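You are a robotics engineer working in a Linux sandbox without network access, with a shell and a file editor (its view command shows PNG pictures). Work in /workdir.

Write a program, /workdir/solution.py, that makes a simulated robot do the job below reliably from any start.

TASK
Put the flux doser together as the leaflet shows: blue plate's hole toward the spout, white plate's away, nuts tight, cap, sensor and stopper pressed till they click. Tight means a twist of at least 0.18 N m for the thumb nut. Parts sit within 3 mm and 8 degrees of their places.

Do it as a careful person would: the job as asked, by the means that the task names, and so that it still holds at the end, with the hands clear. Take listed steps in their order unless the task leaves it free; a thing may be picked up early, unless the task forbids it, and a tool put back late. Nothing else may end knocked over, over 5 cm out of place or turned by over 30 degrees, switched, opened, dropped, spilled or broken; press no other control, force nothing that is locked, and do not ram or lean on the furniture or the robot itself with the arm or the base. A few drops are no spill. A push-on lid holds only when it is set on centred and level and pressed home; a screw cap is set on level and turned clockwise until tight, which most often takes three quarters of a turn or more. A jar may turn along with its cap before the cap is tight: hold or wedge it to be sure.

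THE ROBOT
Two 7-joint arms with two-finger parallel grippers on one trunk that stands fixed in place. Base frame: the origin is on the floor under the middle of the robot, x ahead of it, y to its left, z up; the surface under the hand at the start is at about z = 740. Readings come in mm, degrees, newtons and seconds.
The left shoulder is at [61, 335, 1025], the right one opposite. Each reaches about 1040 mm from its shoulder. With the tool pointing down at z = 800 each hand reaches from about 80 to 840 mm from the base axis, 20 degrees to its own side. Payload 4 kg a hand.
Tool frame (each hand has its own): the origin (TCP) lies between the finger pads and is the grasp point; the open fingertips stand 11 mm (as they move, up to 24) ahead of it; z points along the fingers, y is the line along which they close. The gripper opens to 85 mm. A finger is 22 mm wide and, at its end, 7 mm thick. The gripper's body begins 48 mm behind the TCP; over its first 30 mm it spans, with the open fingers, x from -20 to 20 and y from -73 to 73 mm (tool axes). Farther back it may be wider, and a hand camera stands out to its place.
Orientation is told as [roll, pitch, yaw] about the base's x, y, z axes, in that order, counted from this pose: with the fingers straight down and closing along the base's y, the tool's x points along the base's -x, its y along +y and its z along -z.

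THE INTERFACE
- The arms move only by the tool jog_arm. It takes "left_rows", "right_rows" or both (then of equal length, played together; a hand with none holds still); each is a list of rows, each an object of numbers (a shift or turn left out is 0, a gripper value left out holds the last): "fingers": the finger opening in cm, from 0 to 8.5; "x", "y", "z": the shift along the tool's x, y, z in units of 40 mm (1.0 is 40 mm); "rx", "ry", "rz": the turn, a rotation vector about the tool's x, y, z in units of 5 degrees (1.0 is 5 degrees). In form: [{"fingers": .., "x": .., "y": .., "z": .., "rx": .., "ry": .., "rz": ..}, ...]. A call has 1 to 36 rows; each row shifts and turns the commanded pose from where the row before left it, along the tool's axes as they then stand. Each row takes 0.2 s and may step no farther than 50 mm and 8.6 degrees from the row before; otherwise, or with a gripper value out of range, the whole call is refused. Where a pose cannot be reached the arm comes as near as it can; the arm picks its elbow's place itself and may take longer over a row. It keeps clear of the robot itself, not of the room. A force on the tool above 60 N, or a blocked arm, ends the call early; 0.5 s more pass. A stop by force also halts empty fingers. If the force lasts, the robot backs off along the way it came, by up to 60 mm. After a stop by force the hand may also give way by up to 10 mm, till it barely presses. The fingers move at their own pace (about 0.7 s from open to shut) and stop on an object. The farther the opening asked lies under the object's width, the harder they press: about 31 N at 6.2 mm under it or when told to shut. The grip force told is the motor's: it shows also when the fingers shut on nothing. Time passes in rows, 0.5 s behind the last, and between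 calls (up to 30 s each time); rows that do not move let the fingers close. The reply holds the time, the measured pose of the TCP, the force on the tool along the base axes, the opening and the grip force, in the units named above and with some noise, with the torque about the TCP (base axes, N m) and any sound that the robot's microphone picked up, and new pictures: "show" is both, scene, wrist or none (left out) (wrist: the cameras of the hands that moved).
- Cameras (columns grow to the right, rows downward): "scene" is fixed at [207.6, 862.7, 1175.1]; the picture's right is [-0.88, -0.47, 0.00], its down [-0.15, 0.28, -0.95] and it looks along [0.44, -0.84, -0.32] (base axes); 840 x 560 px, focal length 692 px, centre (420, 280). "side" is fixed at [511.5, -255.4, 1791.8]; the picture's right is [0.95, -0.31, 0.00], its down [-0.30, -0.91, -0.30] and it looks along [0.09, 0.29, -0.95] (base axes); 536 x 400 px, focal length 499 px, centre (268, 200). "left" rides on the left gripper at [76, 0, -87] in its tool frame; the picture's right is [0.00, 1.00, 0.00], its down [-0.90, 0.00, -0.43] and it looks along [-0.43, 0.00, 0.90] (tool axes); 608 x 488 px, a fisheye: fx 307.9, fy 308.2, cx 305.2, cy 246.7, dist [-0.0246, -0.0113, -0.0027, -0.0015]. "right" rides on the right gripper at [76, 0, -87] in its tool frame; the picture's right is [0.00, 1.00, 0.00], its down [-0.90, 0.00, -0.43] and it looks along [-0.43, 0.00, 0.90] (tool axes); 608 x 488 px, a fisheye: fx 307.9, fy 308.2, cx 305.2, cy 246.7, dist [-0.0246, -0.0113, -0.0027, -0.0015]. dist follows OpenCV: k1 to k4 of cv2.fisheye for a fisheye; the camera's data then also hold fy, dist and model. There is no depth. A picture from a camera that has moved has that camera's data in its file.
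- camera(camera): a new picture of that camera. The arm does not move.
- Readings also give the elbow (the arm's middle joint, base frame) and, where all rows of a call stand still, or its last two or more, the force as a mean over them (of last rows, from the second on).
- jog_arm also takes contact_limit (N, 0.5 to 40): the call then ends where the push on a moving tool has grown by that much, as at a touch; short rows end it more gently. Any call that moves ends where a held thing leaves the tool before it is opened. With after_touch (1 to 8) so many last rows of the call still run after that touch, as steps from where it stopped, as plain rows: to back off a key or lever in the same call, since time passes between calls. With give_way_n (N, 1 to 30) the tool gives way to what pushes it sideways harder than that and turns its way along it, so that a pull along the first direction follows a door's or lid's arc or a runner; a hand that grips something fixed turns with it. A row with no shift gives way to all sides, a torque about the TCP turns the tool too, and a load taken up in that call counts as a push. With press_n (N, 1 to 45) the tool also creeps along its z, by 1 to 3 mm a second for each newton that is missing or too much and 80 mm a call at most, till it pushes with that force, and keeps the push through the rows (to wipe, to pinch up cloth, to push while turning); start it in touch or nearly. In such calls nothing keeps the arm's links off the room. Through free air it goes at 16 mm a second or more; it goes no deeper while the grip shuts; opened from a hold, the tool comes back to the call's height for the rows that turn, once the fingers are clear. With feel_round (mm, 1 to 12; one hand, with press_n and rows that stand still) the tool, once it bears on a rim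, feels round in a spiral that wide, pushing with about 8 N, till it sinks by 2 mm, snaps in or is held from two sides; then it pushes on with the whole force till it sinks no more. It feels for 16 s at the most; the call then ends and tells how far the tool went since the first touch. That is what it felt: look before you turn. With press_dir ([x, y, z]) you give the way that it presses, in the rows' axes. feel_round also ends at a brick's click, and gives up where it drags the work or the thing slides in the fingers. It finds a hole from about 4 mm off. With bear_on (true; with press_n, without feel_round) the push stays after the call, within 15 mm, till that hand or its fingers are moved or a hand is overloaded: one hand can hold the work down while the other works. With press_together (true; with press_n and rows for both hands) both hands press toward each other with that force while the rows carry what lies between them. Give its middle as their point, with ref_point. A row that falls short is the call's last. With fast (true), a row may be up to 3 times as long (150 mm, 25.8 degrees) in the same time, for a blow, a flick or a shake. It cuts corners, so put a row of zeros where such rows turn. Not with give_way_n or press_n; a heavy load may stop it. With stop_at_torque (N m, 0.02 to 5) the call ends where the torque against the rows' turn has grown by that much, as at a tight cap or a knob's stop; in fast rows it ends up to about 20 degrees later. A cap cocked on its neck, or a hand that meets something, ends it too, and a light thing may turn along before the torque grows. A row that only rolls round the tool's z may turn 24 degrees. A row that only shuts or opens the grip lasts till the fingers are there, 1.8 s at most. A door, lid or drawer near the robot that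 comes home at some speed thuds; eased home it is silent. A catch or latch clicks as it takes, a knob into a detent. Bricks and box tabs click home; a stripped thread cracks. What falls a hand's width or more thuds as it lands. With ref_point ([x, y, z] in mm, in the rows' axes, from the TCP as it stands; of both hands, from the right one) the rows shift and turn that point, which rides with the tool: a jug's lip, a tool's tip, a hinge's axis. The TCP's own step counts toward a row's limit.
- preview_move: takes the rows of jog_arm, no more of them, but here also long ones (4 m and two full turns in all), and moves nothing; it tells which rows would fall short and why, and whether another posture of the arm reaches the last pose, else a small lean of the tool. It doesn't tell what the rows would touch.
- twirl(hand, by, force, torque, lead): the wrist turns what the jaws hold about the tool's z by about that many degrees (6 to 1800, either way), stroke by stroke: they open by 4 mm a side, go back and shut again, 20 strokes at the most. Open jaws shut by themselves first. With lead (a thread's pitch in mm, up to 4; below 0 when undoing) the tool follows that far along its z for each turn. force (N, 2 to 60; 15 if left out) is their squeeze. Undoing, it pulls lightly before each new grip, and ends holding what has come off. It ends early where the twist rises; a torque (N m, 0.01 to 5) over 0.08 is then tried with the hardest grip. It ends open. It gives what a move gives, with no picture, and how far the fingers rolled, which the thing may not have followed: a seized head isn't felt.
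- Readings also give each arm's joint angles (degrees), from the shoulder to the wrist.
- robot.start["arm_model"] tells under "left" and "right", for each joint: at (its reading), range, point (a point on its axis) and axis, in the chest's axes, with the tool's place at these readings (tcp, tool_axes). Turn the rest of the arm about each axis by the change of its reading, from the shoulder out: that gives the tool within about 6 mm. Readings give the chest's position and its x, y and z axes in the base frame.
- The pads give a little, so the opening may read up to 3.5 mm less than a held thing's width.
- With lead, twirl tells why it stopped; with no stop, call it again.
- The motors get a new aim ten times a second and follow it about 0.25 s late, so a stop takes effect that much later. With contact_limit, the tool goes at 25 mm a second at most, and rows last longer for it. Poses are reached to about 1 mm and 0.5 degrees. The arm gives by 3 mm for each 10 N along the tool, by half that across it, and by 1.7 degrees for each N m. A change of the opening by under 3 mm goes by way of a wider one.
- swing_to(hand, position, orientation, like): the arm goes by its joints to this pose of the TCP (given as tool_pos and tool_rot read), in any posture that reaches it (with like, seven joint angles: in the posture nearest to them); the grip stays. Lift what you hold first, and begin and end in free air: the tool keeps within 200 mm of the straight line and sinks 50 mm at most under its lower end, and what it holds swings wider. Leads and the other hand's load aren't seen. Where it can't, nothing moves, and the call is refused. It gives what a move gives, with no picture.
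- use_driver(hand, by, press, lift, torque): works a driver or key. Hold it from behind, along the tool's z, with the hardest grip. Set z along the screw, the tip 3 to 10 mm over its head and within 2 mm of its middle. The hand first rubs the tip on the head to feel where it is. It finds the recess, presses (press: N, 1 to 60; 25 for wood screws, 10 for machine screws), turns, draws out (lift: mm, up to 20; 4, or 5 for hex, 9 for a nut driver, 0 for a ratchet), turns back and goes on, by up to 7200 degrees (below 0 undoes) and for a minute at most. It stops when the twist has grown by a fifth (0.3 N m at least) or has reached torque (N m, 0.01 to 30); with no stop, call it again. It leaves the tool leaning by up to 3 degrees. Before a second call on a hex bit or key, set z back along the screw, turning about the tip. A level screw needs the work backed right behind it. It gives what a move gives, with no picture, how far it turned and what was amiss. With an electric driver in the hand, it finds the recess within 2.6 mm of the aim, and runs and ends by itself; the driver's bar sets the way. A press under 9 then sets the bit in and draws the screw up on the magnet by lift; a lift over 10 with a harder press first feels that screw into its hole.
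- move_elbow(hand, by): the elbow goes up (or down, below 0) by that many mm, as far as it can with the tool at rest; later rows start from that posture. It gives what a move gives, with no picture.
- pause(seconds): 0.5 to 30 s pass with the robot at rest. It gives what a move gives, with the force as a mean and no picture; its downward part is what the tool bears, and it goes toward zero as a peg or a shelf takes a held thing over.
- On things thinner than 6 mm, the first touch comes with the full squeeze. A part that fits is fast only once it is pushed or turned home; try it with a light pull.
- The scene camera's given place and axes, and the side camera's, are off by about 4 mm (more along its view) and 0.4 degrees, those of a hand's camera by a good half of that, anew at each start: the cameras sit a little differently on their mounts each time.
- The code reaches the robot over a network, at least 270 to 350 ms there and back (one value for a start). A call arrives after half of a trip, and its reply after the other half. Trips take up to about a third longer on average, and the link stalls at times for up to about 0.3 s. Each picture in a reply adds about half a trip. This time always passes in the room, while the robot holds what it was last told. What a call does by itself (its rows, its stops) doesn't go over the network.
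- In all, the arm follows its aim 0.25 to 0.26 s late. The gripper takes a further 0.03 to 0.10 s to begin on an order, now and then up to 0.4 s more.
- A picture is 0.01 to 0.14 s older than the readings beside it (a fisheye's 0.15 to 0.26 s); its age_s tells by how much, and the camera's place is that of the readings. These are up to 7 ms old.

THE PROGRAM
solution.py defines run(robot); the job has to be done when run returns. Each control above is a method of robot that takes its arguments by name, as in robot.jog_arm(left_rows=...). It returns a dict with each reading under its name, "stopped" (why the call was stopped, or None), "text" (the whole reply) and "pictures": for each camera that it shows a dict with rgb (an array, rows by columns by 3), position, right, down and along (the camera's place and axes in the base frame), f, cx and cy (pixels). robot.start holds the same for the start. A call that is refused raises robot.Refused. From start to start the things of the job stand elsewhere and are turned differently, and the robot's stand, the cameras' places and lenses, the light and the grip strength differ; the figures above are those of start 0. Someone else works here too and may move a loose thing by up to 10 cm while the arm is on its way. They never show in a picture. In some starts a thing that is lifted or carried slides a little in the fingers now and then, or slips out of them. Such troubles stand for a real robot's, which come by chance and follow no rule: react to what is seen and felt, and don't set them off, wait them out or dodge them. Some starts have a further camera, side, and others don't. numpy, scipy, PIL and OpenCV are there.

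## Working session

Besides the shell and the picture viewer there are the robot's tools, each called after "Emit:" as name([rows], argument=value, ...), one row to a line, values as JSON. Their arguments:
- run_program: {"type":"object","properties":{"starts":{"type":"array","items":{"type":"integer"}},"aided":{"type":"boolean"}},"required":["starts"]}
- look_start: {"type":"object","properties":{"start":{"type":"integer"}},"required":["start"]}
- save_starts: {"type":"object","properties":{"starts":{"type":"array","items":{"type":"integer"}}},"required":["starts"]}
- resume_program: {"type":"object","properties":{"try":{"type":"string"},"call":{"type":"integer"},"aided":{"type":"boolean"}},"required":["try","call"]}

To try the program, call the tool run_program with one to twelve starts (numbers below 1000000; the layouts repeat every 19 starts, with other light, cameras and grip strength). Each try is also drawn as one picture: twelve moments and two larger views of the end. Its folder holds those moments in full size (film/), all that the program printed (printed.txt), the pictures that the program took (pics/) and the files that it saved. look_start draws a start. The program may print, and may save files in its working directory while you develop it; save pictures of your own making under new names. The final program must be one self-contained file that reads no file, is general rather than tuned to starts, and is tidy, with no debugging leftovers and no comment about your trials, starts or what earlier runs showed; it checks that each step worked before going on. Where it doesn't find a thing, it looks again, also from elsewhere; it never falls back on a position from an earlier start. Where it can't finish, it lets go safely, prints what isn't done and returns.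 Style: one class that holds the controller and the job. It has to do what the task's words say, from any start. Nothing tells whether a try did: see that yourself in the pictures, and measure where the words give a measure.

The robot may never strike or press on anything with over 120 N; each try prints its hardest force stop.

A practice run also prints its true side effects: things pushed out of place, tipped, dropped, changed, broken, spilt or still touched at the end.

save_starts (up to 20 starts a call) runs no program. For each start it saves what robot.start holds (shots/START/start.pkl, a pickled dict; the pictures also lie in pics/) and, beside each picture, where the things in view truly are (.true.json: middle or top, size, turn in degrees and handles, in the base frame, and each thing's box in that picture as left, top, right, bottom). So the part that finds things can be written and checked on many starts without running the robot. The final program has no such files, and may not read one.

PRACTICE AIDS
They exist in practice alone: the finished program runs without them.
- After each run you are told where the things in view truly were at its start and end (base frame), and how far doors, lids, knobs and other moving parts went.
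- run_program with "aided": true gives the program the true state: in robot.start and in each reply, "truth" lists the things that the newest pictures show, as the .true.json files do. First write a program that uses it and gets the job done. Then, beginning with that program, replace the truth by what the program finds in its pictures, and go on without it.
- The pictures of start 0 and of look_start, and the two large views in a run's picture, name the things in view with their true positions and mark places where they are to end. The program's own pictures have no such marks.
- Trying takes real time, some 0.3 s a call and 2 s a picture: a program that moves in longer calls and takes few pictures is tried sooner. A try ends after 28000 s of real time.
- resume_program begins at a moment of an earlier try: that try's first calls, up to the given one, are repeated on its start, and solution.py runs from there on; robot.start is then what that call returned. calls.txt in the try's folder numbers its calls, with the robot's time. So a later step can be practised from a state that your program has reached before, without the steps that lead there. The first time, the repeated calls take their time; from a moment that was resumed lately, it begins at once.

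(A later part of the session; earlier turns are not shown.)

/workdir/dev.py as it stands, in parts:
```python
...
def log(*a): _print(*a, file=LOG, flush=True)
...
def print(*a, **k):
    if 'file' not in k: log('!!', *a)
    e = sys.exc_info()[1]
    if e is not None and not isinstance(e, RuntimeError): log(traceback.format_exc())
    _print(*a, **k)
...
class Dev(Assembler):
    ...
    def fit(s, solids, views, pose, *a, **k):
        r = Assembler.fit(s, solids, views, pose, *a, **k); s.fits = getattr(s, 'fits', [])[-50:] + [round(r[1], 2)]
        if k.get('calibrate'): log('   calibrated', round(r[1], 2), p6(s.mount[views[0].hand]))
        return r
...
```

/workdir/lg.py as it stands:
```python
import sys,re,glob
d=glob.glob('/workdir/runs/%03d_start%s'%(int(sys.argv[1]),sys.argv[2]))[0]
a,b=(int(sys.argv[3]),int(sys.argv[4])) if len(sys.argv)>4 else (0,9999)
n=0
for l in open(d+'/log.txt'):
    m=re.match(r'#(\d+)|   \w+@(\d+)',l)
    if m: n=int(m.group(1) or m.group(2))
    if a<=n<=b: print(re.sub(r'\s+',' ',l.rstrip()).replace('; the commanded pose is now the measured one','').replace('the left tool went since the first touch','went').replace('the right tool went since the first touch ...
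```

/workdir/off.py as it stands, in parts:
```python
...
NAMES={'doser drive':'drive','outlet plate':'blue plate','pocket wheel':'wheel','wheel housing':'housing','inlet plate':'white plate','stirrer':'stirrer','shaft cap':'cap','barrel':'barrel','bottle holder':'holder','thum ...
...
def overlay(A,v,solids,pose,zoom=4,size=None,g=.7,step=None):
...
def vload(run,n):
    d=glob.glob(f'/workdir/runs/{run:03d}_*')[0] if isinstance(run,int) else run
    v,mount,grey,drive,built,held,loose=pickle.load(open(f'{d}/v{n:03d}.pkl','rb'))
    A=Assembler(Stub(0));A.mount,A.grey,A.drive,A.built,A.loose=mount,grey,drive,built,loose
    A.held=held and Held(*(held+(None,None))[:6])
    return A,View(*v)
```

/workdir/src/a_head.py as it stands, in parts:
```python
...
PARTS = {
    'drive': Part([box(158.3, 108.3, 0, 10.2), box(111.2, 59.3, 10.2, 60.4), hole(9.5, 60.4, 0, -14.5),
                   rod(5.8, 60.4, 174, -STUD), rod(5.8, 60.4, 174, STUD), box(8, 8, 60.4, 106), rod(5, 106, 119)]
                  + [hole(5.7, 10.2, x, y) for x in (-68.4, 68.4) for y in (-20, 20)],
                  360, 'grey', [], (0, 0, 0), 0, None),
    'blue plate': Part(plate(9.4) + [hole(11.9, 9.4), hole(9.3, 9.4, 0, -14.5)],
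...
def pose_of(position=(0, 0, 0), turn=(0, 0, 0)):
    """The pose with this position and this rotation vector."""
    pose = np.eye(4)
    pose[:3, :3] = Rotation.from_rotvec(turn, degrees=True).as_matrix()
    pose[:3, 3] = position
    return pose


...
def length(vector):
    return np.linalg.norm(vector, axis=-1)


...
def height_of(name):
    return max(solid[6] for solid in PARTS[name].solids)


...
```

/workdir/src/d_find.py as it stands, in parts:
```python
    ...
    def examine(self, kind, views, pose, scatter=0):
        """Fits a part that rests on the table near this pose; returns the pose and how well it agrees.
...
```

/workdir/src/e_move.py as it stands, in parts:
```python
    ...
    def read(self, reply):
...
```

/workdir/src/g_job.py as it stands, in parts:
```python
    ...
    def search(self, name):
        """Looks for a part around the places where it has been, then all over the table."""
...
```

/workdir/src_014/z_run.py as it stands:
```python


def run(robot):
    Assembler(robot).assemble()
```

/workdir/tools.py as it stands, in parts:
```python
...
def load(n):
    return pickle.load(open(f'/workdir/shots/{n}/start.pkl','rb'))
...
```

```bash
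cd /workdir && for s in 66 68 74; do echo "== $s"; grep -B5 -A1 "in the way" runs/015_start$s/log.txt | sed 's/  */ /g' | cut -c1-150;  grep -A12 "in the way" runs/015_start$s/log.txt | grep detect | cut -c1-120; done; for s in 66 67 72 76; do echo "== $s"; grep -B2 -A9 "slipped" runs/015_start$s/log.txt | grep -v "^#.*rows=[0-9]* [0-9.]* [-0-9.]* \(96\|108\|107\)" | sed 's/  */ /g' | cut -c1-130 | head -24; done
```

```text
== 66
#46 143 swi l 379.6 400.3 1079.9 / -0.1 0.0 44.9 w85.2 
#47 151 jog r rows=36 435.9 30.7 831.0 / 0.1 0.0 72.2 w72.6 
#48 153 jog r rows=4 440.5 57.4 827.1 / 0.0 0.0 57.7 w72.6 
 close@49 [-0.18 0.98] 0.1 score 0.88 TRUE blue plate off [-1.2 -0.1 -0.2] tilt 0
#50 157 jog r rows=7 imit=5 440.3 57.8 765.3 / 0.1 0.0 57.7 w72.6 TOUCH 7 
!! Trouble: something is in the way at the blue plate.
#51 160 jog r rows=6 439.8 58.6 835.3 / 0.1 0.0 57.8 w83.1 
   detect@56 blue plate 0 0.93 [392.87   6.99] TRUE blue plate off [-0.9  1.  -0.2] tilt 0
== 68
CHECKPOINT barrel True 121 cpu 1
== pick holder 6.2 right [ 0. 44. 25.1 0. 0. 90. ] at [429.88 -39.95 740. ] tilt 0
#122 381 jog r rows=19 445.7 -84.0 830.5 / 0.0 -0.2 -69.6 w50.0 
 close@123 [-0.09 -0.06] -0.2 score 0.81 TRUE holder off [-0.1 0.6 0.1] tilt 0
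#124 386 jog r rows=8 imit=5 443.7 -79.3 774.8 / 0.0 -0.1 -69.6 w50.0 TOUCH 8 
!! Trouble: something is in the way at the holder.
#125 388 jog r rows=6 445.4 -80.6 834.9 / 0.1 -0.1 -69.7 w59.8 
   detect@129 holder 0 0.91 [388.35 -67.43] TRUE holder off [-0.1  0.2  0. ] tilt 0
== 74
CHECKPOINT wheel True 65 cpu 0
== pick housing 12.4 right [ 15. 0. 22. 0. 0. 180.] at [334.83 159.29 740. ] tilt 0
#66 196 jog r rows=16 331.5 174.4 827.1 / -0.1 -0.3 -75.9 w72.2 
 close@67 [ 0.22 -0.2 ] -0.1 score 0.78 TRUE housing off [-0.1 -0.1 -0.2] tilt 0
#68 200 jog r rows=8 imit=5 332.1 174.1 767.8 / 0.0 0.2 -76.0 w72.2 TOUCH 8 
!! Trouble: something is in the way at the housing.
#69 202 jog r rows=6 331.6 174.0 835.6 / 0.0 0.3 -76.0 w82.0 
   detect@74 housing 0 0.92 [363.19 228.29] TRUE housing off [-0.2 -0.3 -0.2] tilt 0
== 66
#117 392 jog l rows=1 718.1 213.9 773.2 / -0.1 -0.3 130.9 w28.9 
#118 395 jog l rows=10 676.8 175.8 844.2 / -0.1 0.2 132.1 F 0.2 -3.2 0.0 T 0.27 -0.06 -0.01 w0.0 heard: thud | stopped in row 6 (l
!! Trouble: the stirrer slipped out of the fingers.
#119 396 jog l rows=4 678.4 180.1 869.8 / -0.3 0.1 132.3 w9.9 
 drive@122 True [-0.54 0.31] 0.31 shares 0.65 0.65 off [-1.2 0.9 
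 detect@125 stirrer 0 0.71 [786.34 192.31] TRUE stirrer off [-1.3 0.7 0. ] tilt 180
 detect@125 stirrer 90 0.59 [869.06 140.34] TRUE stirrer off [-84.1 60.7 -6.3] tilt 180
 detect@125 stirrer 180 0.70 [786.02 192.12] TRUE stirrer off [-1. 0.9 1. ] tilt 180
== 67
#49 145 jog r rows=1 466.4 67.5 762.1 / 0.0 0.0 173.2 w54.1 
#50 148 jog r rows=20 507.0 8.8 954.8 / 0.4 0.1 -148.7 w0.0 heard: thud | stopped in row 11 (right hand): the held thing left the 
!! Trouble: the blue plate slipped out of the fingers.
#51 150 jog r rows=4 506.4 9.1 979.7 / 0.4 0.0 -148.8 w10.0 
 drive@53 True [-0.46 -0.05] -0.08 shares 0.72 0.72 off [0.3 0. 1.
 detect@56 blue plate 0 0.93 [458.7 44.59] TRUE blue plate off [ 0.3 0.4 -0.2] tilt 0
== pick blue plate 12.7 right [-15. 0. 22. 0. 0. 0.] at [458.7 44.59 740. ] tilt 0
#58 173 jog r rows=24 474.0 44.3 826.3 / 0.0 -0.2 -178.2 w72.4 
--
#89 258 jog l rows=1 632.6 124.1 762.6 / 0.1 0.0 -132.8 w54.0 
#90 262 jog l rows=23 600.4 -1.5 950.7 / -0.1 0.0 153.7 w0.1 heard: thud | stopped in row 15 (left hand): the held thing left the 
!! Trouble: the white plate slipped out of the fingers.
#91 264 jog l rows=4 600.9 -0.8 975.4 / -0.2 0.0 154.2 w9.8 
 drive@94 True [-0.18 0.28] -0.15 shares 0.62 0.62 off [ 0.2 -0.1 
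 detect@97 white plate 0 0.83 [612.97 49.31] TRUE white plate off [ 0. -0.3 0. ] tilt 0
== pick white plate 1.4 right [ 0. 0. 22. 0. 0. 180.] at [612.97 49.31 740. ] tilt 0
== 72
#95 266 jog l rows=1 473.3 339.7 772.4 / -0.3 0.2 -168.8 w25.3 
#96 270 jog l rows=15 562.0 96.7 908.2 / -0.1 0.3 137.7 w18.8 
!! Trouble: the stirrer slipped out of the fingers.
 drive@99 True [-0.35 -0.25] -0.32 shares 0.62 0.62 off [ 0.6 -0.9 
 drive@101 True [ 0.02 -0.2 ] -0.10 shares 0.64 0.64 off [ 0.6 -0.7 
 seated@101 0.29 col 0.93 TRUE stirrer off [-313.4 -59.7 -94. ] tilt 180
 detect@103 stirrer 0 0.27 [644.44 244.66] TRUE stirrer off [-394.4 -209.7 0. ] tilt 180
 detect@103 stirrer 90 0.33 [493.77 160.33] TRUE stirrer off [-251.7 -124.3 -6.3] tilt 180
== 76
#78 232 jog l rows=1 662.8 118.8 761.0 / 0.0 0.1 157.7 w53.9 
#79 235 jog l rows=25 658.4 105.7 955.1 / 0.1 0.4 168.8 w0.3 stopped in row 9 (left hand): the held thing left the tool; the comma
!! Trouble: the housing slipped out of the fingers.
#80 237 jog l rows=4 658.8 107.4 979.7 / 0.1 0.4 168.9 w10.0 
 drive@83 True [0.01 0.61] -0.23 shares 0.76 0.76 off [ 0.2 -1. 
 detect@86 housing 0 0.79 [658.14 122.66] TRUE housing off [-0.1 -0.7 -0.2] tilt 0
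== pick housing 14.4 left [-15. 0. 22. 0. 0. 0.] at [658.14 122.66 740. ] tilt 0
#87 262 jog l rows=19 674.3 116.5 825.3 / -0.1 0.1 157.8 w71.9 
--
#99 294 jog l rows=1 669.4 268.9 762.8 / 0.0 -0.1 -137.8 w54.1 
#100 296 jog l rows=22 658.7 209.1 834.7 / 0.1 -0.1 -161.5 w0.1 stopped in row 8 (left hand): the held thing left the tool; the co
!! Trouble: the white plate slipped out of the fingers.
#101 298 jog l rows=4 659.8 210.6 860.0 / 0.1 0.2 -161.0 w9.8 
 drive@104 True [-0.32 -0.36] -0.05 shares 0.67 0.67 off [ 0.4 -0.6 
 detect@107 white plate 0 0.81 [671.71 265.53] TRUE white plate off [ 0.3 -0.5 0. ] tilt 0
== pick white plate 4.0 left [ 0. 0. 22. 0. 0. 0.] at [671.71 265.53 740. ] tilt 0
#108 325 jog l rows=24 671.1 265.5 826.7 / -0.1 -0.2 -138.4 w72.3 
--
#142 423 jog r rows=1 828.1 -193.5 789.5 / -0.2 15.9 -165.0 F 0.7 0.2 2.9 T -0.01 0.03 -0.01 w51.5 
#143 427 jog r rows=15 722.7 -226.2 820.8 / -0.2 15.9 -165.0 F -1.9 -0.5 2.8 T -0.01 0.02 0.01 w0.2 
!! Trouble: the barrel slipped out of the fingers.
#144 429 jog r rows=4 722.9 -226.6 846.4 / -0.2 16.0 -165.0 w10.1 
 drive@146 True [0.2 0.11] -0.15 shares 0.72 0.72 off [ 0.1 -0.6 
 detect@148 barrel 0 0.58 [ 719.24 -247.95] TRUE barrel off [-0.2 -2.1 -0.5] tilt 0
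```

```bash
cd /workdir && python3 - <<'E'
import re,glob,numpy as np
for d in sorted(glob.glob('runs/01[345]_start*')):
    L=open(d+'/log.txt').read(); out=[]
    if 'topple' in L: continue
    for l in L.split('\n'):
        m=re.search(r'held@(\d+) moved \[(.*?)\] \[(.*?)\] shares (\S+) (\S+) TRUE (.*) off \[(.*?)\] tilt (\S+) own tilt (\S+)',l)
        if m:
            v=np.array(m.group(2).split(),float); r=np.array(m.group(3).split(),float); o=np.array(m.group(7).split(),float)
            if np.abs(v).max()>2 or np.abs(r).max()>3 or np.abs(o).max()>1.9 or float(m.group(8))>2: out.append('%s#%s mv%s r%s sh %s/%s off%s t%s'%(m.group(6)[:5],m.group(1),v.round(0),r.round(0),m.group(4),m.group(5),o.round(0),m.group(8)))
        m=re.search(r'the (.*) slipped',l)
        if m: out.append('SLIP '+m.group(1))
    if out: print(d[5:],*out,sep='\n   ')
E
python3 lg.py 15 66 112 140 | cut -c1-150; grep -h "rows=1 .* w2[4-9]" runs/01[45]*/log.txt -B3 | grep -A3 "close.*stirrer" | grep "rows=1 " | awk '{print $NF}' | tr '\n' ' '
```

```text
013_start41
   SLIP sensor
013_start50
   SLIP white plate
014_start59
   white#86 mv[ 0. -1.  4.] r[-0. -0. -0.] sh 0.34/0.78 off[ 0. -0.  0.] t0
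   holde#191 mv[-1.  0.  7.] r[ -0. -12.  -0.] sh 0.15/0.67 off[-0.  1.  0.] t11
014_start62
   stopp#197 mv[-4.  0.  4.] r[ 0. -1.  0.] sh 0.47/0.66 off[ 3. -1.  4.] t1
   senso#208 mv[-2. -0.  4.] r[0. 3. 0.] sh 0.52/0.71 off[2. 4. 4.] t0
015_start65
   senso#233 mv[-1. -0.  5.] r[-0.  3.  0.] sh 0.39/0.69 off[ 4. -1.  5.] t0
015_start66
   SLIP stirrer
   stirr#131 mv[-1.  0.  0.] r[ 0.  0. -1.] sh 0.47/0.49 off[ 1. -0.  1.] t177
   stirr#142 mv[ 1. -1. -0.] r[ 0. -0. -0.] sh 0.44/0.52 off[0. 0. 0.] t180
015_start67
   SLIP blue plate
   wheel#72 mv[-0. -0. -0.] r[-0. -0. -7.] sh 0.72/0.72 off[0. 0. 1.] t0
   SLIP white plate
015_start72
   wheel#61 mv[-0.  0. -2.] r[-0. -0. 10.] sh 0.44/0.75 off[ 1. -0. -1.] t0
   SLIP stirrer
015_start74
   senso#228 mv[-3.  1.  4.] r[-0.  3.  0.] sh 0.37/0.6 off[3. 2. 4.] t0
015_start76
   SLIP housing
   SLIP white plate
   SLIP barrel
#112 379 jog r rows=18 380.1 -400.7 1080.5 / -0.1 0.2 -45.1 w65.1
#113 382 swi r 379.9 -400.1 1080.3 / -0.1 0.2 -45.1 w65.1
#114 387 jog l rows=17 717.4 215.2 834.4 / 0.1 0.2 131.5 w43.7
 close@115 [-0.63 0.72] -0.5 score 0.78 TRUE stirrer off [-0.4 0.8 0. ] tilt 0
#116 391 jog l rows=7 imit=5 718.0 213.9 772.4 / 0.0 -0.4 130.9 w43.7
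#117 392 jog l rows=1 718.1 213.9 773.2 / -0.1 -0.3 130.9 w28.9
#118 395 jog l rows=10 676.8 175.8 844.2 / -0.1 0.2 132.1 F 0.2 -3.2 0.0 T 0.27 -0.06 -0.01 w0.0 heard: thud | stopped in row 6 (left hand): the held 
!! Trouble: the stirrer slipped out of the fingers.
#119 396 jog l rows=4 678.4 180.1 869.8 / -0.3 0.1 132.3 w9.9
#120 401 jog l rows=16 382.0 401.7 1082.3 / 0.0 0.0 44.8 w9.9
#121 405 jog r rows=17 645.9 -95.9 965.8 / -0.3 -0.2 -67.8 w85.2
 drive@122 True [-0.54 0.31] 0.31 shares 0.65 0.65 off [-1.2 0.9
#123 410 jog r rows=16 379.2 -402.4 1075.8 / 0.4 0.0 -45.3 w85.2
#124 416 jog l rows=17 717.2 213.7 962.3 / 0.1 -0.1 79.6 w85.1
 detect@125 stirrer 0 0.71 [786.34 192.31] TRUE stirrer off [-1.3 0.7 0. ] tilt 180
 detect@125 stirrer 90 0.59 [869.06 140.34] TRUE stirrer off [-84.1 60.7 -6.3] tilt 180
 detect@125 stirrer 180 0.70 [786.02 192.12] TRUE stirrer off [-1. 0.9 1. ] tilt 180
== pick stirrer 16.5 left [ 4.63 4.63 33.36 0. 16. 45. ] at [786.34 192.31 740. ] tilt 0 to [620. 60. 740.] tilt 0
#126 422 jog l rows=15 781.3 197.3 838.1 / 0.0 15.8 130.3 w42.9
 close@127 [-0.68 0.4 ] -0.5 score 0.69 TRUE stirrer off [-0.7 0.3 0. ] tilt 180
#128 427 jog l rows=7 imit=5 780.3 196.5 771.0 / 0.0 15.8 130.3 w42.9
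#129 428 jog l rows=1 780.4 196.4 772.0 / 0.0 15.8 130.3 w26.1
#130 432 jog l rows=15 614.7 64.1 801.3 / 0.3 16.0 135.1 w26.1
 held@131 moved [-0.92 0.04 0. ] [ 0. 0. -0.75] shares 0.47 0.49 TRUE stirrer off [ 0.6 -0.2 0.9] tilt 177 own tilt 0.5
#132 436 jog l rows=10 imit=3 616.7 64.0 771.8 / -0.4 15.7 134.4 w26.1 TOUCH 10
#133 439 jog l rows=6 615.3 64.4 838.3 / -0.4 15.7 134.4 w35.8
#134 443 jog l rows=15 620.5 60.1 965.8 / -0.1 0.2 63.7 w85.3
 detect@135 stirrer 0 0.78 [621.19 59.97] TRUE stirrer off [-1.2 1. 0. ] tilt 180
 detect@135 stirrer 90 0.37 [798.72 -32.08] TRUE stirrer off [-170.8 91.9 -6.3] tilt 180
 detect@135 stirrer 180 0.78 [620.94 59.71] TRUE stirrer off [-0.9 1.3 1. ] tilt 180
== pick stirrer 4.6 right [ 0. 0. 31.25 0. 0. 45. ] at [621.19 59.97 740. ] tilt 0
#136 450 jog l rows=16 380.8 400.0 1076.9 / 0.0 0.4 45.0 w85.3
#137 455 jog r rows=21 623.4 58.7 834.6 / 0.1 0.3 -135.5 w43.1
 close@138 [-0.91 -0.64] -0.3 score 0.63 TRUE stirrer off [-0.3 1.7 0. ] tilt 180
#139 460 jog r rows=7 imit=5 620.4 57.5 770.8 / 0.1 0.2 -135.9 w43.1
#140 461 jog r rows=1 620.5 57.5 771.2 / 0.1 0.2 -135.9 w28.1
w28.9 w25.8 w25.8 w28.1 w25.3 w27.6 w25.2 N w25.1 w25.7 w25.6 w28.9 w26.1 w28.1 w25.2 w25.3 w28.8 w25.3 w25.2 w25.7 w25.3 w28.5 w25.5 w27.9 w25.3 
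```

```bash
cd /workdir && cat > t20.py <<'E'
from off import *
import sys,collections,re
R=collections.defaultdict(list)
for d in sorted(glob.glob('/workdir/runs/01[45]_start*')):
    for m in re.finditer(r'close@(\d+) .* score 0.[3-9]\d TRUE (stirrer|cap|first nut|white plate) off \[(.*)\] tilt (0|180)\b',open(d+'/log.txt').read()):
        if np.abs(np.array(m.group(3).split(),float)).max()>4: continue
        n=int(m.group(1)); A,v=vload(d,n); k=m.group(2)
        ts=[t for t in pickle.load(open(f'{d}/t{n:03d}.pkl','rb')) if NAMES.get(t['name'])==k]
        t=min(ts,key=lambda t:length(t['centre'][:2]-v.tool[:2,3]))
        p=A.loose.get(k); 
        if p is None or abs(p[2,2])<.9: continue
        q=p@pose_of((0,0,height_of(k)),(0,180,0))
        if p[2,2]<0: p,q=q,p
        R[k,m.group(4)].append([A.examine(k,[v],x,4)[1] for x in (p,q)])
for k,l in sorted(R.items()):
    l=np.array(l); print(k,len(l),'up',np.sort(l[:,0])[[0,len(l)//2]].round(2),'up-flipped',np.sort(l[:,0]-l[:,1])[:6].round(2))
E
export OMP_NUM_THREADS=1 OPENBLAS_NUM_THREADS=1; python3 t20.py; grep "detect\|Trouble" runs/015_start72/log.txt | tail -32 | cut -c1-120 | head -16; cat > t17.py <<'E'
from off import *
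ims=[]
for run,n in (('015_start65',233),('015_start74',228),('014_start62',197)):
    A,v=vload('/workdir/runs/'+run,n); k=A.held.name
    p=v.tool@A.held.pose
    p1,s=A.fit(PARTS[k].solids,[v],p,(2,.5,.3,0,0,0),(4,2.5,1.5),v.tool)
    ims.append(overlay(A,v,PARTS[k].solids,p1,zoom=None,size=400,step=1.5,g=.5))
A,v=vload('/workdir/runs/015_start66',127); ims.append(overlay(A,v,PARTS['stirrer'].solids,A.examine('stirrer',[v],A.loose['stirrer'])[0],zoom=None,size=400,step=2.5))
cv2.imwrite('pics/a.png',np.hstack(ims)[...,::-1])
E
python3 t17.py
```

```text
('cap', '0') 25 up [0.7  0.76] up-flipped [0.03 0.03 0.05 0.05 0.05 0.05]
('cap', '180') 2 up [0.6  0.61] up-flipped [-0.21 -0.16]
('first nut', '0') 16 up [0.65 0.72] up-flipped [0.23 0.24 0.25 0.28 0.29 0.3 ]
('first nut', '180') 1 up [0.46 0.46] up-flipped [-0.21]
('stirrer', '0') 23 up [0.75 0.8 ] up-flipped [0.   0.01 0.17 0.18 0.2  0.2 ]
('stirrer', '180') 3 up [0.63 0.64] up-flipped [-0.12 -0.06 -0.03]
('white plate', '0') 21 up [0.73 0.8 ] up-flipped [0.1  0.11 0.13 0.14 0.15 0.18]
   detect@212 stirrer 0 0.29 [ 968.43 -368.17] TRUE stirrer off [-718.4  403.2    0. ] tilt 180
   detect@212 stirrer 90 0.58 [1099.87 -457.6 ] TRUE stirrer off [-851.5  500.4   -6.3] tilt 180
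   detect@212 stirrer 180 0.26 [ 978.58 -369.25] TRUE stirrer off [-728.6  404.3    1. ] tilt 180
!! Trouble: the stirrer cannot be gripped where it lies.
   detect@219 stirrer 0 0.22 [ 962.23 -352.16] TRUE stirrer off [-712.2  387.2    0. ] tilt 180
   detect@219 stirrer 90 0.47 [ 951.13 -349.41] TRUE stirrer off [-701.3  392.4   -6.3] tilt 180
   detect@219 stirrer 180 0.26 [ 975.58 -479.88] TRUE stirrer off [-725.6  514.9    1. ] tilt 180
   detect@221 stirrer 0 0.22 [ 962.23 -352.16] TRUE stirrer off [-712.2  387.2    0. ] tilt 180
   detect@221 stirrer 90 0.53 [1101.21 -493.74] TRUE stirrer off [-850.7  536.7   -6.3] tilt 180
   detect@221 stirrer 180 0.26 [ 995.76 -339.89] TRUE stirrer off [-745.8  374.9    1. ] tilt 180
!! Trouble: the stirrer cannot be gripped where it lies.
   detect@230 stirrer 0 0.24 [ 987.39 -326.22] TRUE stirrer off [-737.4  361.2    0. ] tilt 180
   detect@230 stirrer 90 0.51 [ 955.54 -484.54] TRUE stirrer off [-709.   512.3   -6.3] tilt 180
   detect@230 stirrer 180 0.26 [ 963.98 -355.03] TRUE stirrer off [-714.  390.    1.] tilt 180
   detect@232 stirrer 0 0.28 [ 935.33 -501.07] TRUE stirrer off [-685.3  536.1    0. ] tilt 180
   detect@232 stirrer 90 0.42 [ 925.58 -542.48] TRUE stirrer off [-677.3  569.7   -6.3] tilt 180
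```

View /workdir/pics/a.png

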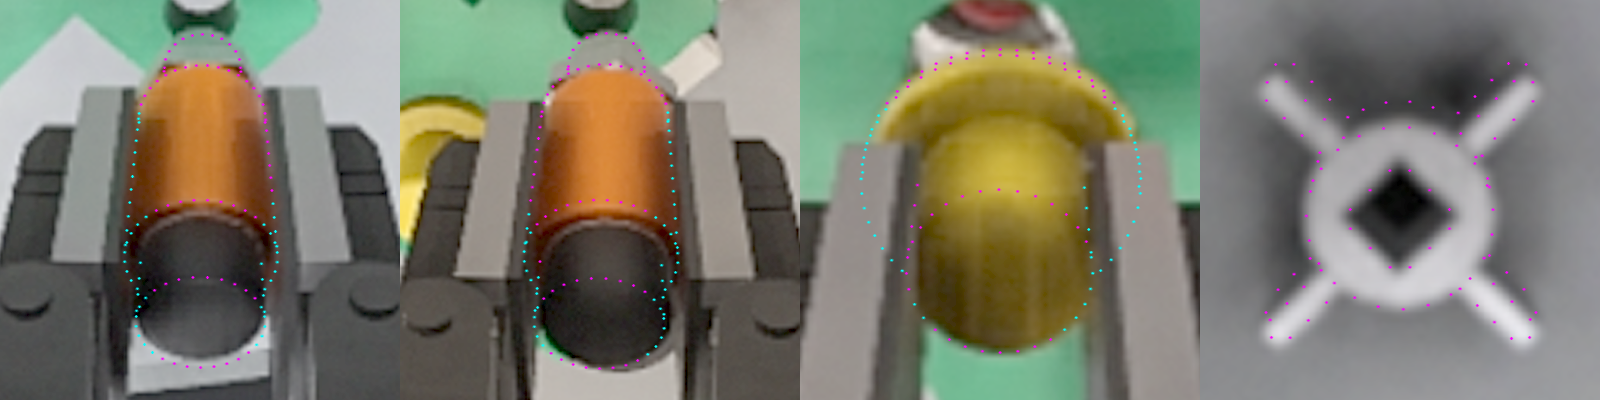

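```bash
cd /workdir; ls; wc -l src/*; cat build.py; cat dev.py; cat x1.py x3.py
```

```text
all.txt
base.py
build.py
bundle.py
dev.py
ed.py
explore.py
lg.py
o1.txt
o2.txt
off.py
pics
runs
shots
solution.py
src
src_013
src_014
start0
state_44.pkl
t1.py
t10.py
t11.py
t12.py
t13.py
t14.py
t15.py
t16.py
t17.py
t18.py
t19.py
t2.py
t20.py
t3.py
t4.py
t5.py
t6.py
t7.py
t8.py
t9.py
t_dims.py
tools.py
x1.py
x2.py
x3.py
  211 src/a_head.py
   41 src/b_class.py
  167 src/c_vision.py
  203 src/d_find.py
  170 src/e_move.py
  164 src/f_plan.py
  366 src/g_job.py
    4 src/z_run.py
 1326 total
import sys,glob
src=''.join(open(f).read() for f in sorted(glob.glob('/workdir/src/[a-y]*.py')))
if len(sys.argv)>1: src+=open('/workdir/dev.py').read()+open(sys.argv[1]).read()
else: src+=open('/workdir/src/z_run.py').read()
compile(src,'solution.py','exec'); open('/workdir/solution.py','w').write(src); print(len(src.splitlines()),'lines')


# ======== development harness ========
import pickle, os, time as _time, traceback, sys
np.set_printoptions(suppress=True, precision=2, linewidth=200)
LOG = open('log.txt', 'w')
def log(*a): _print(*a, file=LOG, flush=True)
_print = print
def print(*a, **k):
    if 'file' not in k: log('!!', *a)
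    e = sys.exc_info()[1]
    if e is not None and not isinstance(e, RuntimeError): log(traceback.format_exc())
    _print(*a, **k)
def p6(T): return np.r_[T[:3, 3], turn_of(T)]
def t6(T): return np.r_[T[:3, 3], Rotation.from_matrix((T @ DOWN)[:3, :3]).as_euler('xyz', degrees=True)]
class Timeout(Exception): pass
class Spy:
    cap = 1450
    def __init__(s, robot, n=0): s.r = robot; s.start = robot.start; s.Refused = robot.Refused; s.n = n; s.last = None; s.told = 0
    def __getattr__(s, k):
        f = getattr(s.r, k)
        def g(**a):
            r = f(**a); s.n += 1; s.last = r
            if r.get('time', 0) > s.cap: raise Timeout()
            h = a.get('hand') or a.get('camera') or ('left' if 'left_rows' in a else 'right')
            b = {x: (len(v) if x.endswith('rows') else v) for x, v in a.items() if x not in ('hand', 'like', 'position', 'orientation')}
            known = [l for l in r.get('text', '').split('\n') if l.strip() and not l.startswith(('left_', 'right_', 'time', 'chest', 'left joints', 'right joints', 'truth', 'stops so'))]
            txt = ' | '.join(known)
            if 'the force on the tool changed by as much' in txt: txt = txt.split('stopped in')[0] + 'TOUCH ' + txt.split('stopped in row ')[1][:2]
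            if h + '_tool_pos' in r and k != 'camera':
                F = np.array(r[h + '_contact_force'])
                log('#%d' % s.n, int(r['time']), k[:3], h[0], *['%s=%s' % (x[-4:], v) for x, v in b.items()], *r[h + '_tool_pos'], '/', *r[h + '_tool_rot'], *(['F', *F, 'T', *r[h + '_wrist_torque']] if length(F) > 2.5 else []), 'w%s' % r[h + '_width'], *(['q', *[int(q) for q in r[h + '_joint angles']]] if max(map(abs, r[h + '_tool_rot'][:2])) > 34 or abs(r[h + '_joint angles'][2]) > 65 or abs(r[h + '_joint angles'][4]) > 120 or r[h + '_joint angles'][5] < 0 else []), txt[:500])
            elif k != 'camera': log('#%d' % s.n, k, h, txt)
            return r
        return g
class Dev(Assembler):
    quiet = False
    def look(s, hand):
        v = Assembler.look(s, hand)
        pickle.dump((tuple(v), s.mount, s.grey, s.drive, s.built, s.held and tuple(s.held), s.loose), open('v%03d.pkl' % s.robot.n, 'wb'))
        s.truth = s.robot.last.get('truth') or []
        if s.truth: pickle.dump(s.truth, open('t%03d.pkl' % s.robot.n, 'wb'))
        return v
    def true_of(s, name, pose):
        key = {'blue plate': 'outlet', 'white plate': 'inlet', 'wheel': 'pocket', 'first nut': 'nut', 'second nut': 'nut'}.get(name, name)
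        mid = carry(pose, (0, 15.5 * (name == 'holder'), height_of(name) / 2 + .5))
        c = [t for t in getattr(s, 'truth', []) if key in t['name']]
        if not c: return 'no truth'
        t = min(c, key=lambda t: length(t['centre'] - mid))
        return 'TRUE %s off %s tilt %s' % (name, np.round(t['centre'] - mid, 1), t.get('tilt'))
    def measure_held(s, view):
        p = s.held.pose; s.fits = []; Assembler.measure_held(s, view); d = s.held.pose @ inverse(p)
        log('   held@%d' % s.robot.n, 'moved', (s.held.pose - p)[:3, 3], turn_of(d), 'shares', s.fits[0], max(s.fits), s.true_of(s.held.name, view.tool @ s.held.pose), 'own tilt %.1f' % tilt_of(view.tool @ s.held.pose))
    def track_drive(s, view, screens=()):
        p = s.drive; s.fits = []; r = Assembler.track_drive(s, view, screens)
        log('   drive@%d' % s.robot.n, r, (s.drive - p)[:2, 3], '%.2f' % turn_of(inverse(p) @ s.drive)[2], 'shares', s.fits[0], max(s.fits), s.true_of('drive', s.drive)[10:26]); return r
    def seat_score(s, name, view):
        r = Assembler.seat_score(s, name, view); log('   seated@%d %.2f col %.2f' % (s.robot.n, r, s.colour_share(name, [view], s.seat_of(name))), s.true_of(name, s.seat_of(name))); return r
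    def holder_tilt(s, hand):
        r = Assembler.holder_tilt(s, hand); log('   holder tilt %.2f' % r, *[s.true_of(n, s.seat_of(n)) for n in ('holder',) + NUTS]); return r
    def fit(s, solids, views, pose, *a, **k):
        r = Assembler.fit(s, solids, views, pose, *a, **k); s.fits = getattr(s, 'fits', [])[-50:] + [round(r[1], 2)]
        if k.get('calibrate'): log('   calibrated', round(r[1], 2), p6(s.mount[views[0].hand]))
        return r
    def examine(s, kind, views, pose, scatter=0):
        r = Assembler.examine(s, kind, views, pose, scatter)
        if scatter and len(views) == 1: log('   close@%d' % s.robot.n, (r[0] - pose)[:2, 3], '%.1f score %.2f' % (turn_of(r[0] @ inverse(pose))[2], r[1]), s.true_of(kind, r[0]))
        return r
    def detect(s, name, tilt, views, *a):
        r = Assembler.detect(s, name, tilt, views, *a)
        if s.drive is not None or r[1] < .5: log('   detect@%d' % s.robot.n, name, tilt, '%.2f' % r[1], *([] if r[0] is None else [r[0][:2, 3], s.true_of(name, r[0])]))
        return r
    def pick(s, name, g):
        log('== pick', name, round(g.cost, 1), g.hand, t6(g.grip), 'at', g.pose[:3, 3], 'tilt %d' % tilt_of(g.pose), *([] if g.place is None else ['to', g.place[:3, 3], 'tilt %d' % tilt_of(g.place)])); return Assembler.pick(s, name, g)
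    def update_goal(s, hand, rows):
        r = Assembler.update_goal(s, hand, rows)
        if not r: log('   FELL SHORT', t6(s.goal[hand]))
        return r
    def aim(s):
        home = Assembler.aim(s); log('   home', t6(home)); return home
    def persist(s, step, attempts=5):
        t = _time.process_time(); r = Assembler.persist(s, step, attempts)
        tag = step.args[-1] if hasattr(step, 'args') else step.__name__
        pickle.dump({k: v for k, v in s.__dict__.items() if k not in ('robot', 'held', 'heard')}, open('state_%d.pkl' % s.robot.n, 'wb')); log('CHECKPOINT', tag, r, s.robot.n, 'cpu %d' % (_time.process_time() - t))
        return r
def make(robot, resume=None):
    A = Dev(Spy(robot, int(resume.split('_')[-1][:-4]) if resume else 0))
    if resume:
        A.__dict__.update(pickle.load(open(resume, 'rb'))); A.read(robot.start)
        for h in SIDES: A.reset_goal(h)
    return A
def run(robot):
    try: make(robot).assemble()
    except Exception: traceback.print_exc(file=sys.stdout)
def topple(A, name, lean):
    if name not in A.loose: A.search(name)
    g = A.plan(name, A.loose[name]) or A.plan_relay(name, A.loose[name])
    if g is None: return True
    A.pick(name, g)
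    h = A.held; hand = h.hand
    spots = np.mgrid[420:700:15, -260:261:15].reshape(2, -1).T
    points = A.obstacles(name)
    room = cKDTree(np.vstack([points, A.clutter])[:, :2]).query(spots)[0]
    r = length(spots - np.multiply(SHOULDER[:2], (1, SIDES[hand]))); room[(r > 650) | (r < 420)] = 0
    for spot in spots[np.argsort(-room)][:40]:
        tools = [pose_of((*spot, TABLE + 56 + (name == 'barrel') * 25), (0, 0, yaw)) @ DOWN @ pose_of(turn=(0, lean, 0)) for yaw in range(0, 360, 15)]
        c = [A.stance_cost(hand, t, 50, points, 60) for t in tools]
        if min(c) < 15: break
    A.travel(hand, tools[int(np.argmin(c))]); A.let_go(hand, TABLE + 120)
    A.last_spot = pose_of((*spot, TABLE)); return True
def erect(A, name):
    A.troubles = max(A.troubles, 2)
    if name not in A.loose:
        A.trail = A.trail or [A.last_spot]; A.search(name)
    if tilt_of(A.loose[name]) < 5: return True
    g = A.plan_relay(name, A.loose[name])
    if g is None: log('NO PLAN'); return True
    A.pick(name, g)
    A.set_down()
    return False
def run(robot):
    A = make(robot)
    try:
        k = int(robot.start['left_tool_pos'][0] * 10 + .5) % 6
        if k > 1: return A.assemble()
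        _print('scenario'); Spy.cap = 1000
        A.persist(A.survey)
        for name in (('stopper', 'first nut', 'cap', 'sensor', 'second nut', 'barrel', 'stirrer'), ('cap', 'first nut', 'barrel', 'stopper', 'stirrer', 'sensor'))[k]:
            log('######## topple', name)
            A.persist(partial(topple, A, name, 60))
            _print(name, A.persist(partial(erect, A, name)))
        A.persist(A.withdraw)
    except Exception: traceback.print_exc(file=sys.stdout)
```

```bash
cd /workdir; cat src/a_head.py src/b_class.py
```

```text
"""Assembles the flux doser from its loose parts, in the order of the leaflet."""
import re
from collections import namedtuple
from functools import partial

import cv2
import numpy as np
from scipy import fft
from scipy.spatial import cKDTree
from scipy.spatial.transform import Rotation

# Lengths are in mm, angles in degrees, poses are 4 x 4 matrices.
# A solid is (form, x, y, half size in x, half size in y, bottom, top) in its part's frame, whose
# origin lies in the middle of the part's underside. A flat solid is a seam or the mouth of a hole.
# A hold is (x, y, yaw, width, height of the fingertips) in the same frame. A part's entry is the
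# height over its seat at which it first meets the drive.
Part = namedtuple('Part', 'solids symmetry colour holds seat entry fastening')
# A dropped part may come to rest at some tilts. It is then gripped by its waist, which has a width
# between two heights; the fingers have to stay above the floor's height.
Tumble = namedtuple('Tumble', 'tilts width low high floor')
# A grip is the tool's pose in the part's frame. The part is taken from a pose either to a seat (in
# the drive's frame) or to a place on the table.
Grasp = namedtuple('Grasp', 'cost hand grip width pose seat place')
Held = namedtuple('Held', 'name hand pose width seat place')
View = namedtuple('View', 'hand image lens camera tool opening')


def box(length, width, low, high, x=0.0, y=0.0):
    return 'box', x, y, length / 2, width / 2, low, high


def rod(diameter, low, high, x=0.0, y=0.0, form='rod'):
    return form, x, y, diameter / 2, diameter / 2, low, high


def hole(diameter, level, x=0.0, y=0.0):
    return rod(diameter, level, level, x, y)


def seam(diameter, level):
    return rod(diameter, level, level, form='seam')


def plate(thickness):
    return [box(112.1, 54.1, 0, thickness), hole(6.8, thickness, -STUD), hole(6.8, thickness, STUD)]


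def across(*offsets):
    return [(x, 0, yaw, 54, 2) for x in offsets for yaw in (0, 180)]


TABLE = 740.0
STUD = 45.0
RING = 46
SIDES = {'left': 1, 'right': -1}
SHOULDER = (61, 335, 1025)
UPPER_ARM, FOREARM, WRIST = 420.8, 314.3, 309.5
REACH = 728
HOME = (380, 400, 1080)
HOME_JOINTS = [-25, 12, -15, 95, 5, 72, 145]
SURVEY = ((430, 340, 985, 0), (620, 370, 985, 0), (770, 380, 1030, 20),
          (770, 130, 1030, 20), (620, 110, 985, 0), (430, 100, 985, 0))
ROW_KEYS = ('x', 'y', 'z', 'rx', 'ry', 'rz')
LEANS = (0, 8, 16, 24, 32)
CAMERA = [box(34, 34, -114, -76, 86), box(70, 16, -126, -100, 55), box(90, 50, -170, -126, 45)]
TIGHT = 0.26
THREAD_PITCH = 1.0
FREE_THREAD = 5.4
NUTS = ('first nut', 'second nut')
DOWN = np.diag([-1.0, 1, -1, 1])
MOUNT_SPREAD = (2.5, 2.5, 2.5, 0.3, 0.3, 0.3)
SURE, LIKELY = 0.55, 0.36
CELL = 2.0
TABLE_GRID = np.arange(260, 1020, CELL), np.arange(-600, 640, CELL)
LEVELS = (10, 15, 30, 57)
# Hue and its tolerance, the ranges of saturation and of brightness relative to the table's, and the
# share of a part's surface that has to show the colour.
COLOURS = {
    'grey': (0, 180, (0, 0.16), (0.5, 9), 0.4),
    'clear': (0, 180, (0, 0.16), (0.65, 1.3), 0.95),
    'black': (0, 180, (0, 0.3), (0, 0.7), 0.4),
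    'white': (0, 180, (0, 0.2), (1.2, 9), 0.4),
    'blue': (221, 20, (0.3, 1), (0.4, 9), 0.4),
    'green': (148, 20, (0.3, 1), (0.4, 9), 0.4),
    'brown': (32, 8, (0.25, 0.75), (0.45, 1.7), 0.4),
    'red': (2, 9, (0.45, 1), (0.5, 9), 0.4),
    'orange': (20, 9, (0.42, 1), (0.5, 9), 0.35),
    'yellow': (50, 10, (0.55, 1), (0.8, 9), 0.4),
}
NUT = Part([rod(16, 0, 7.2), rod(25.9, 7.2, 14.8), hole(6.3, 15.8), hole(6.3, 0)], 0, 'black', [(0, 0, 0, 26, 5)],
           (STUD, 0, 163), 14, 'screw')
# The drive, then its parts in the leaflet's order. Sizes are those of the chamfered edges as a camera
# sees them. Seats are in the drive's frame, whose -y points to the spout.
PARTS = {
    'drive': Part([box(158.3, 108.3, 0, 10.2), box(111.2, 59.3, 10.2, 60.4), hole(9.5, 60.4, 0, -14.5),
                   rod(5.8, 60.4, 174, -STUD), rod(5.8, 60.4, 174, STUD), box(8, 8, 60.4, 106), rod(5, 106, 119)]
                  + [hole(5.7, 10.2, x, y) for x in (-68.4, 68.4) for y in (-20, 20)],
                  360, 'grey', [], (0, 0, 0), 0, None),
    'blue plate': Part(plate(9.4) + [hole(11.9, 9.4), hole(9.3, 9.4, 0, -14.5)],
                       360, 'blue', across(-15, 15), (0, 0, 62), 115, 'rest'),
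    'wheel': Part([rod(39.6, 0, 11.4), box(8.4, 8.4, 11.4, 11.4)]
                  + [hole(6.4, 11.4, x, y) for x, y in ((14.5, 0), (0, 14.5), (-14.5, 0), (0, -14.5))],
                  90, 'brown', [(0, 0, yaw, 40, 2) for yaw in range(0, 90, 15)], (0, 0, 72), 50, 'rest'),
    'housing': Part(plate(11.5) + [hole(41.8, 11.5)], 180, 'black',
                    across(-15, 15) + [(37, 0, yaw, 38, 2) for yaw in (90, 270)], (0, 0, 72), 105, 'rest'),
    'white plate': Part(plate(9.4) + [hole(11.9, 9.4), hole(9.3, 9.4, 0, 14.5), seam(40.7, 15), seam(45.1, 15)],
                        360, 'white', across(0, -15, 15) + [(0, 0, yaw, RING, 11) for yaw in (60, 90, 120, 240, 270, 300)],
                        (0, 0, 84), 93, 'rest'),
    'stirrer': Part([rod(18.7, 0, 15), box(8.4, 8.4, 15, 15), box(37.7, 2.8, 0, 11.8), box(2.8, 37.7, 0, 11.8)],
                    90, 'grey', [(0, 0, 45, 25, 7.5)], (0, 0, 94), 28, 'rest'),
    'cap': Part([rod(15.6, 0, 12.6), rod(11.7, 12.6, 15), hole(5.5, 0), seam(15.6, 10.3)], 0, 'red',
                [(0, 0, 0, 16, 3)], (0, 0, 110.5), 12, 'click'),
    'barrel': Part([rod(51.7, 0, 54.1, form='glass'), hole(45.9, 54.1)], 0, 'clear', [(0, 0, 0, 52, 26)],
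                   (0, 0, 94), 32, 'rest'),
    'holder': Part(plate(12.9) + [box(31.9, 40, 0, 12.9, 0, 37.9), hole(18.7, 12.9), hole(12.5, 12.9, 0, 42)],
                   360, 'green', across(-31, 31) + [(0, 44, yaw, 32, 2) for yaw in (90, 270)], (0, 0, 149), 28, 'rest'),
    'first nut': NUT,
    'second nut': NUT._replace(seat=(-STUD, 0, 163)),
    'stopper': Part([rod(17.4, 0, 10), rod(25.9, 10, 11.5), rod(15.3, 11.5, 28.4)], 0, 'yellow',
                    [(0, 0, 0, 16, 15.5)], (0, 0, 153), 10, 'click'),
    'sensor': Part([rod(11.8, 0, 15), rod(18, 15, 45.6), rod(14.1, 45.6, 56.6)], 0, 'orange',
                   [(0, 0, 0, 18, 24)], (0, 42, 151), 14, 'click'),
}
TUMBLES = {
    'wheel': Tumble((90,), 40, 0, 12, -99),
    'stirrer': Tumble((90, 180), 28, 0, 12, -99),
    'cap': Tumble((90, 180), 16, 0, 12.5, -99),
    'barrel': Tumble((90,), 52, 10, 45, -99),
    **dict.fromkeys(NUTS, Tumble((47, 90, 180), 26, 7, 15, -99)),
    'stopper': Tumble((108,), 26, 9, 13, -99),
    'sensor': Tumble((90,), 18, 22, 45, 19),
}


def pose_of(position=(0, 0, 0), turn=(0, 0, 0)):
    """The pose with this position and this rotation vector."""
    pose = np.eye(4)
    pose[:3, :3] = Rotation.from_rotvec(turn, degrees=True).as_matrix()
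    pose[:3, 3] = position
    return pose


def spin(yaw):
    return pose_of(turn=(0, 0, yaw))


def carry(pose, points):
    return np.asarray(points) @ pose[:3, :3].T + pose[:3, 3]


def inverse(pose):
    return np.linalg.inv(pose)


def turn_of(pose):
    return Rotation.from_matrix(pose[:3, :3]).as_rotvec(degrees=True)


def heading(vector):
    return np.degrees(np.arctan2(vector[1], vector[0]))


def wrap(angle, period=360):
    return (angle + period / 2) % period - period / 2


def length(vector):
    return np.linalg.norm(vector, axis=-1)


def raised(pose, height):
    return pose_of((0, 0, height)) @ pose


def height_of(name):
    return max(solid[6] for solid in PARTS[name].solids)


def tilt_of(pose):
    return np.degrees(np.arccos(np.clip(pose[2, 2], -1, 1)))


def next_tilt(tilt):
    """How a tumbled part is to rest next; one that is upside down is first laid on its side."""
    return 90 if tilt > 135 else 0


def around(radius, count=6):
    """Level shifts of this length to all sides."""
    return [pose_of(carry(spin(360 * i / count), (radius, 0, 0))) for i in range(count)]


def grid_around(place):
    return [np.arange(middle - 190, middle + 190, CELL) for middle in place[:2, 3]]


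def row_between(before, after):
    """The row that moves the tool from one pose to another."""
    change = inverse(before) @ after
    return dict(zip(ROW_KEYS, [*change[:3, 3] / 40, *turn_of(change) / 5]))


def best_of(results):
    """Of several (pose, score), the one with the highest score."""
    return max(results, key=lambda result: result[1], default=(None, 0))


def blend(start, end, share):
    """The pose that lies this share of the way from one pose to another."""
    change = inverse(start) @ end
    return start @ pose_of(share * change[:3, 3], share * turn_of(change))

class Assembler:
    """The robot's controller and the assembly job."""

    def __init__(self, robot):
        self.robot = robot
        self.tool, self.opening, self.joints, self.force = {}, {}, {}, {}
        self.goal, self.doubt, self.fell_short = {}, {}, set()
        self.mount = {hand: np.eye(4) for hand in SIDES}
        self.grey = {}
        self.drive = None
        self.loose = {}
        self.trail = []
        self.decoys = []
        self.built = []
        self.clutter = np.zeros((0, 3))
        self.leaflet = np.zeros((0, 3))
        self.active = 'left'
        self.held = None
        self.troubles = 0
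        self.heard = ''
        self.read(robot.start)
        for hand in SIDES:
            self.reset_goal(hand)

    @staticmethod
    def fingertip(opening):
        """How far the fingertips stand ahead of the TCP."""
        return float(np.interp(opening, (0, 16, 26, 40, 54, 70, 85), (24.2, 24.2, 23.7, 22.3, 20, 16, 10.9)))

    def gripper(self, opening):
        """The gripper as solids in the tool's frame."""
        tip, inner = self.fingertip(opening), opening / 2
        solids = [box(42, 84, -100, -46), rod(78, -190, -96), rod(90, -340, -190), box(26, 34, -117, -78, -40)]
        for side in (-1, 1):
            solids += [box(24, 9, tip - 20, tip + 1, 0, side * (inner + 4)),
                       box(24, 17, tip - 40, tip - 14, 0, side * (inner + 8)),
                       box(42, 36, tip - 62, tip - 38, 0, side * (inner + 14)),
                       box(42, inner + 22, -82, tip - 58, 0, side * (inner / 2 + 21))]
        return solids
```

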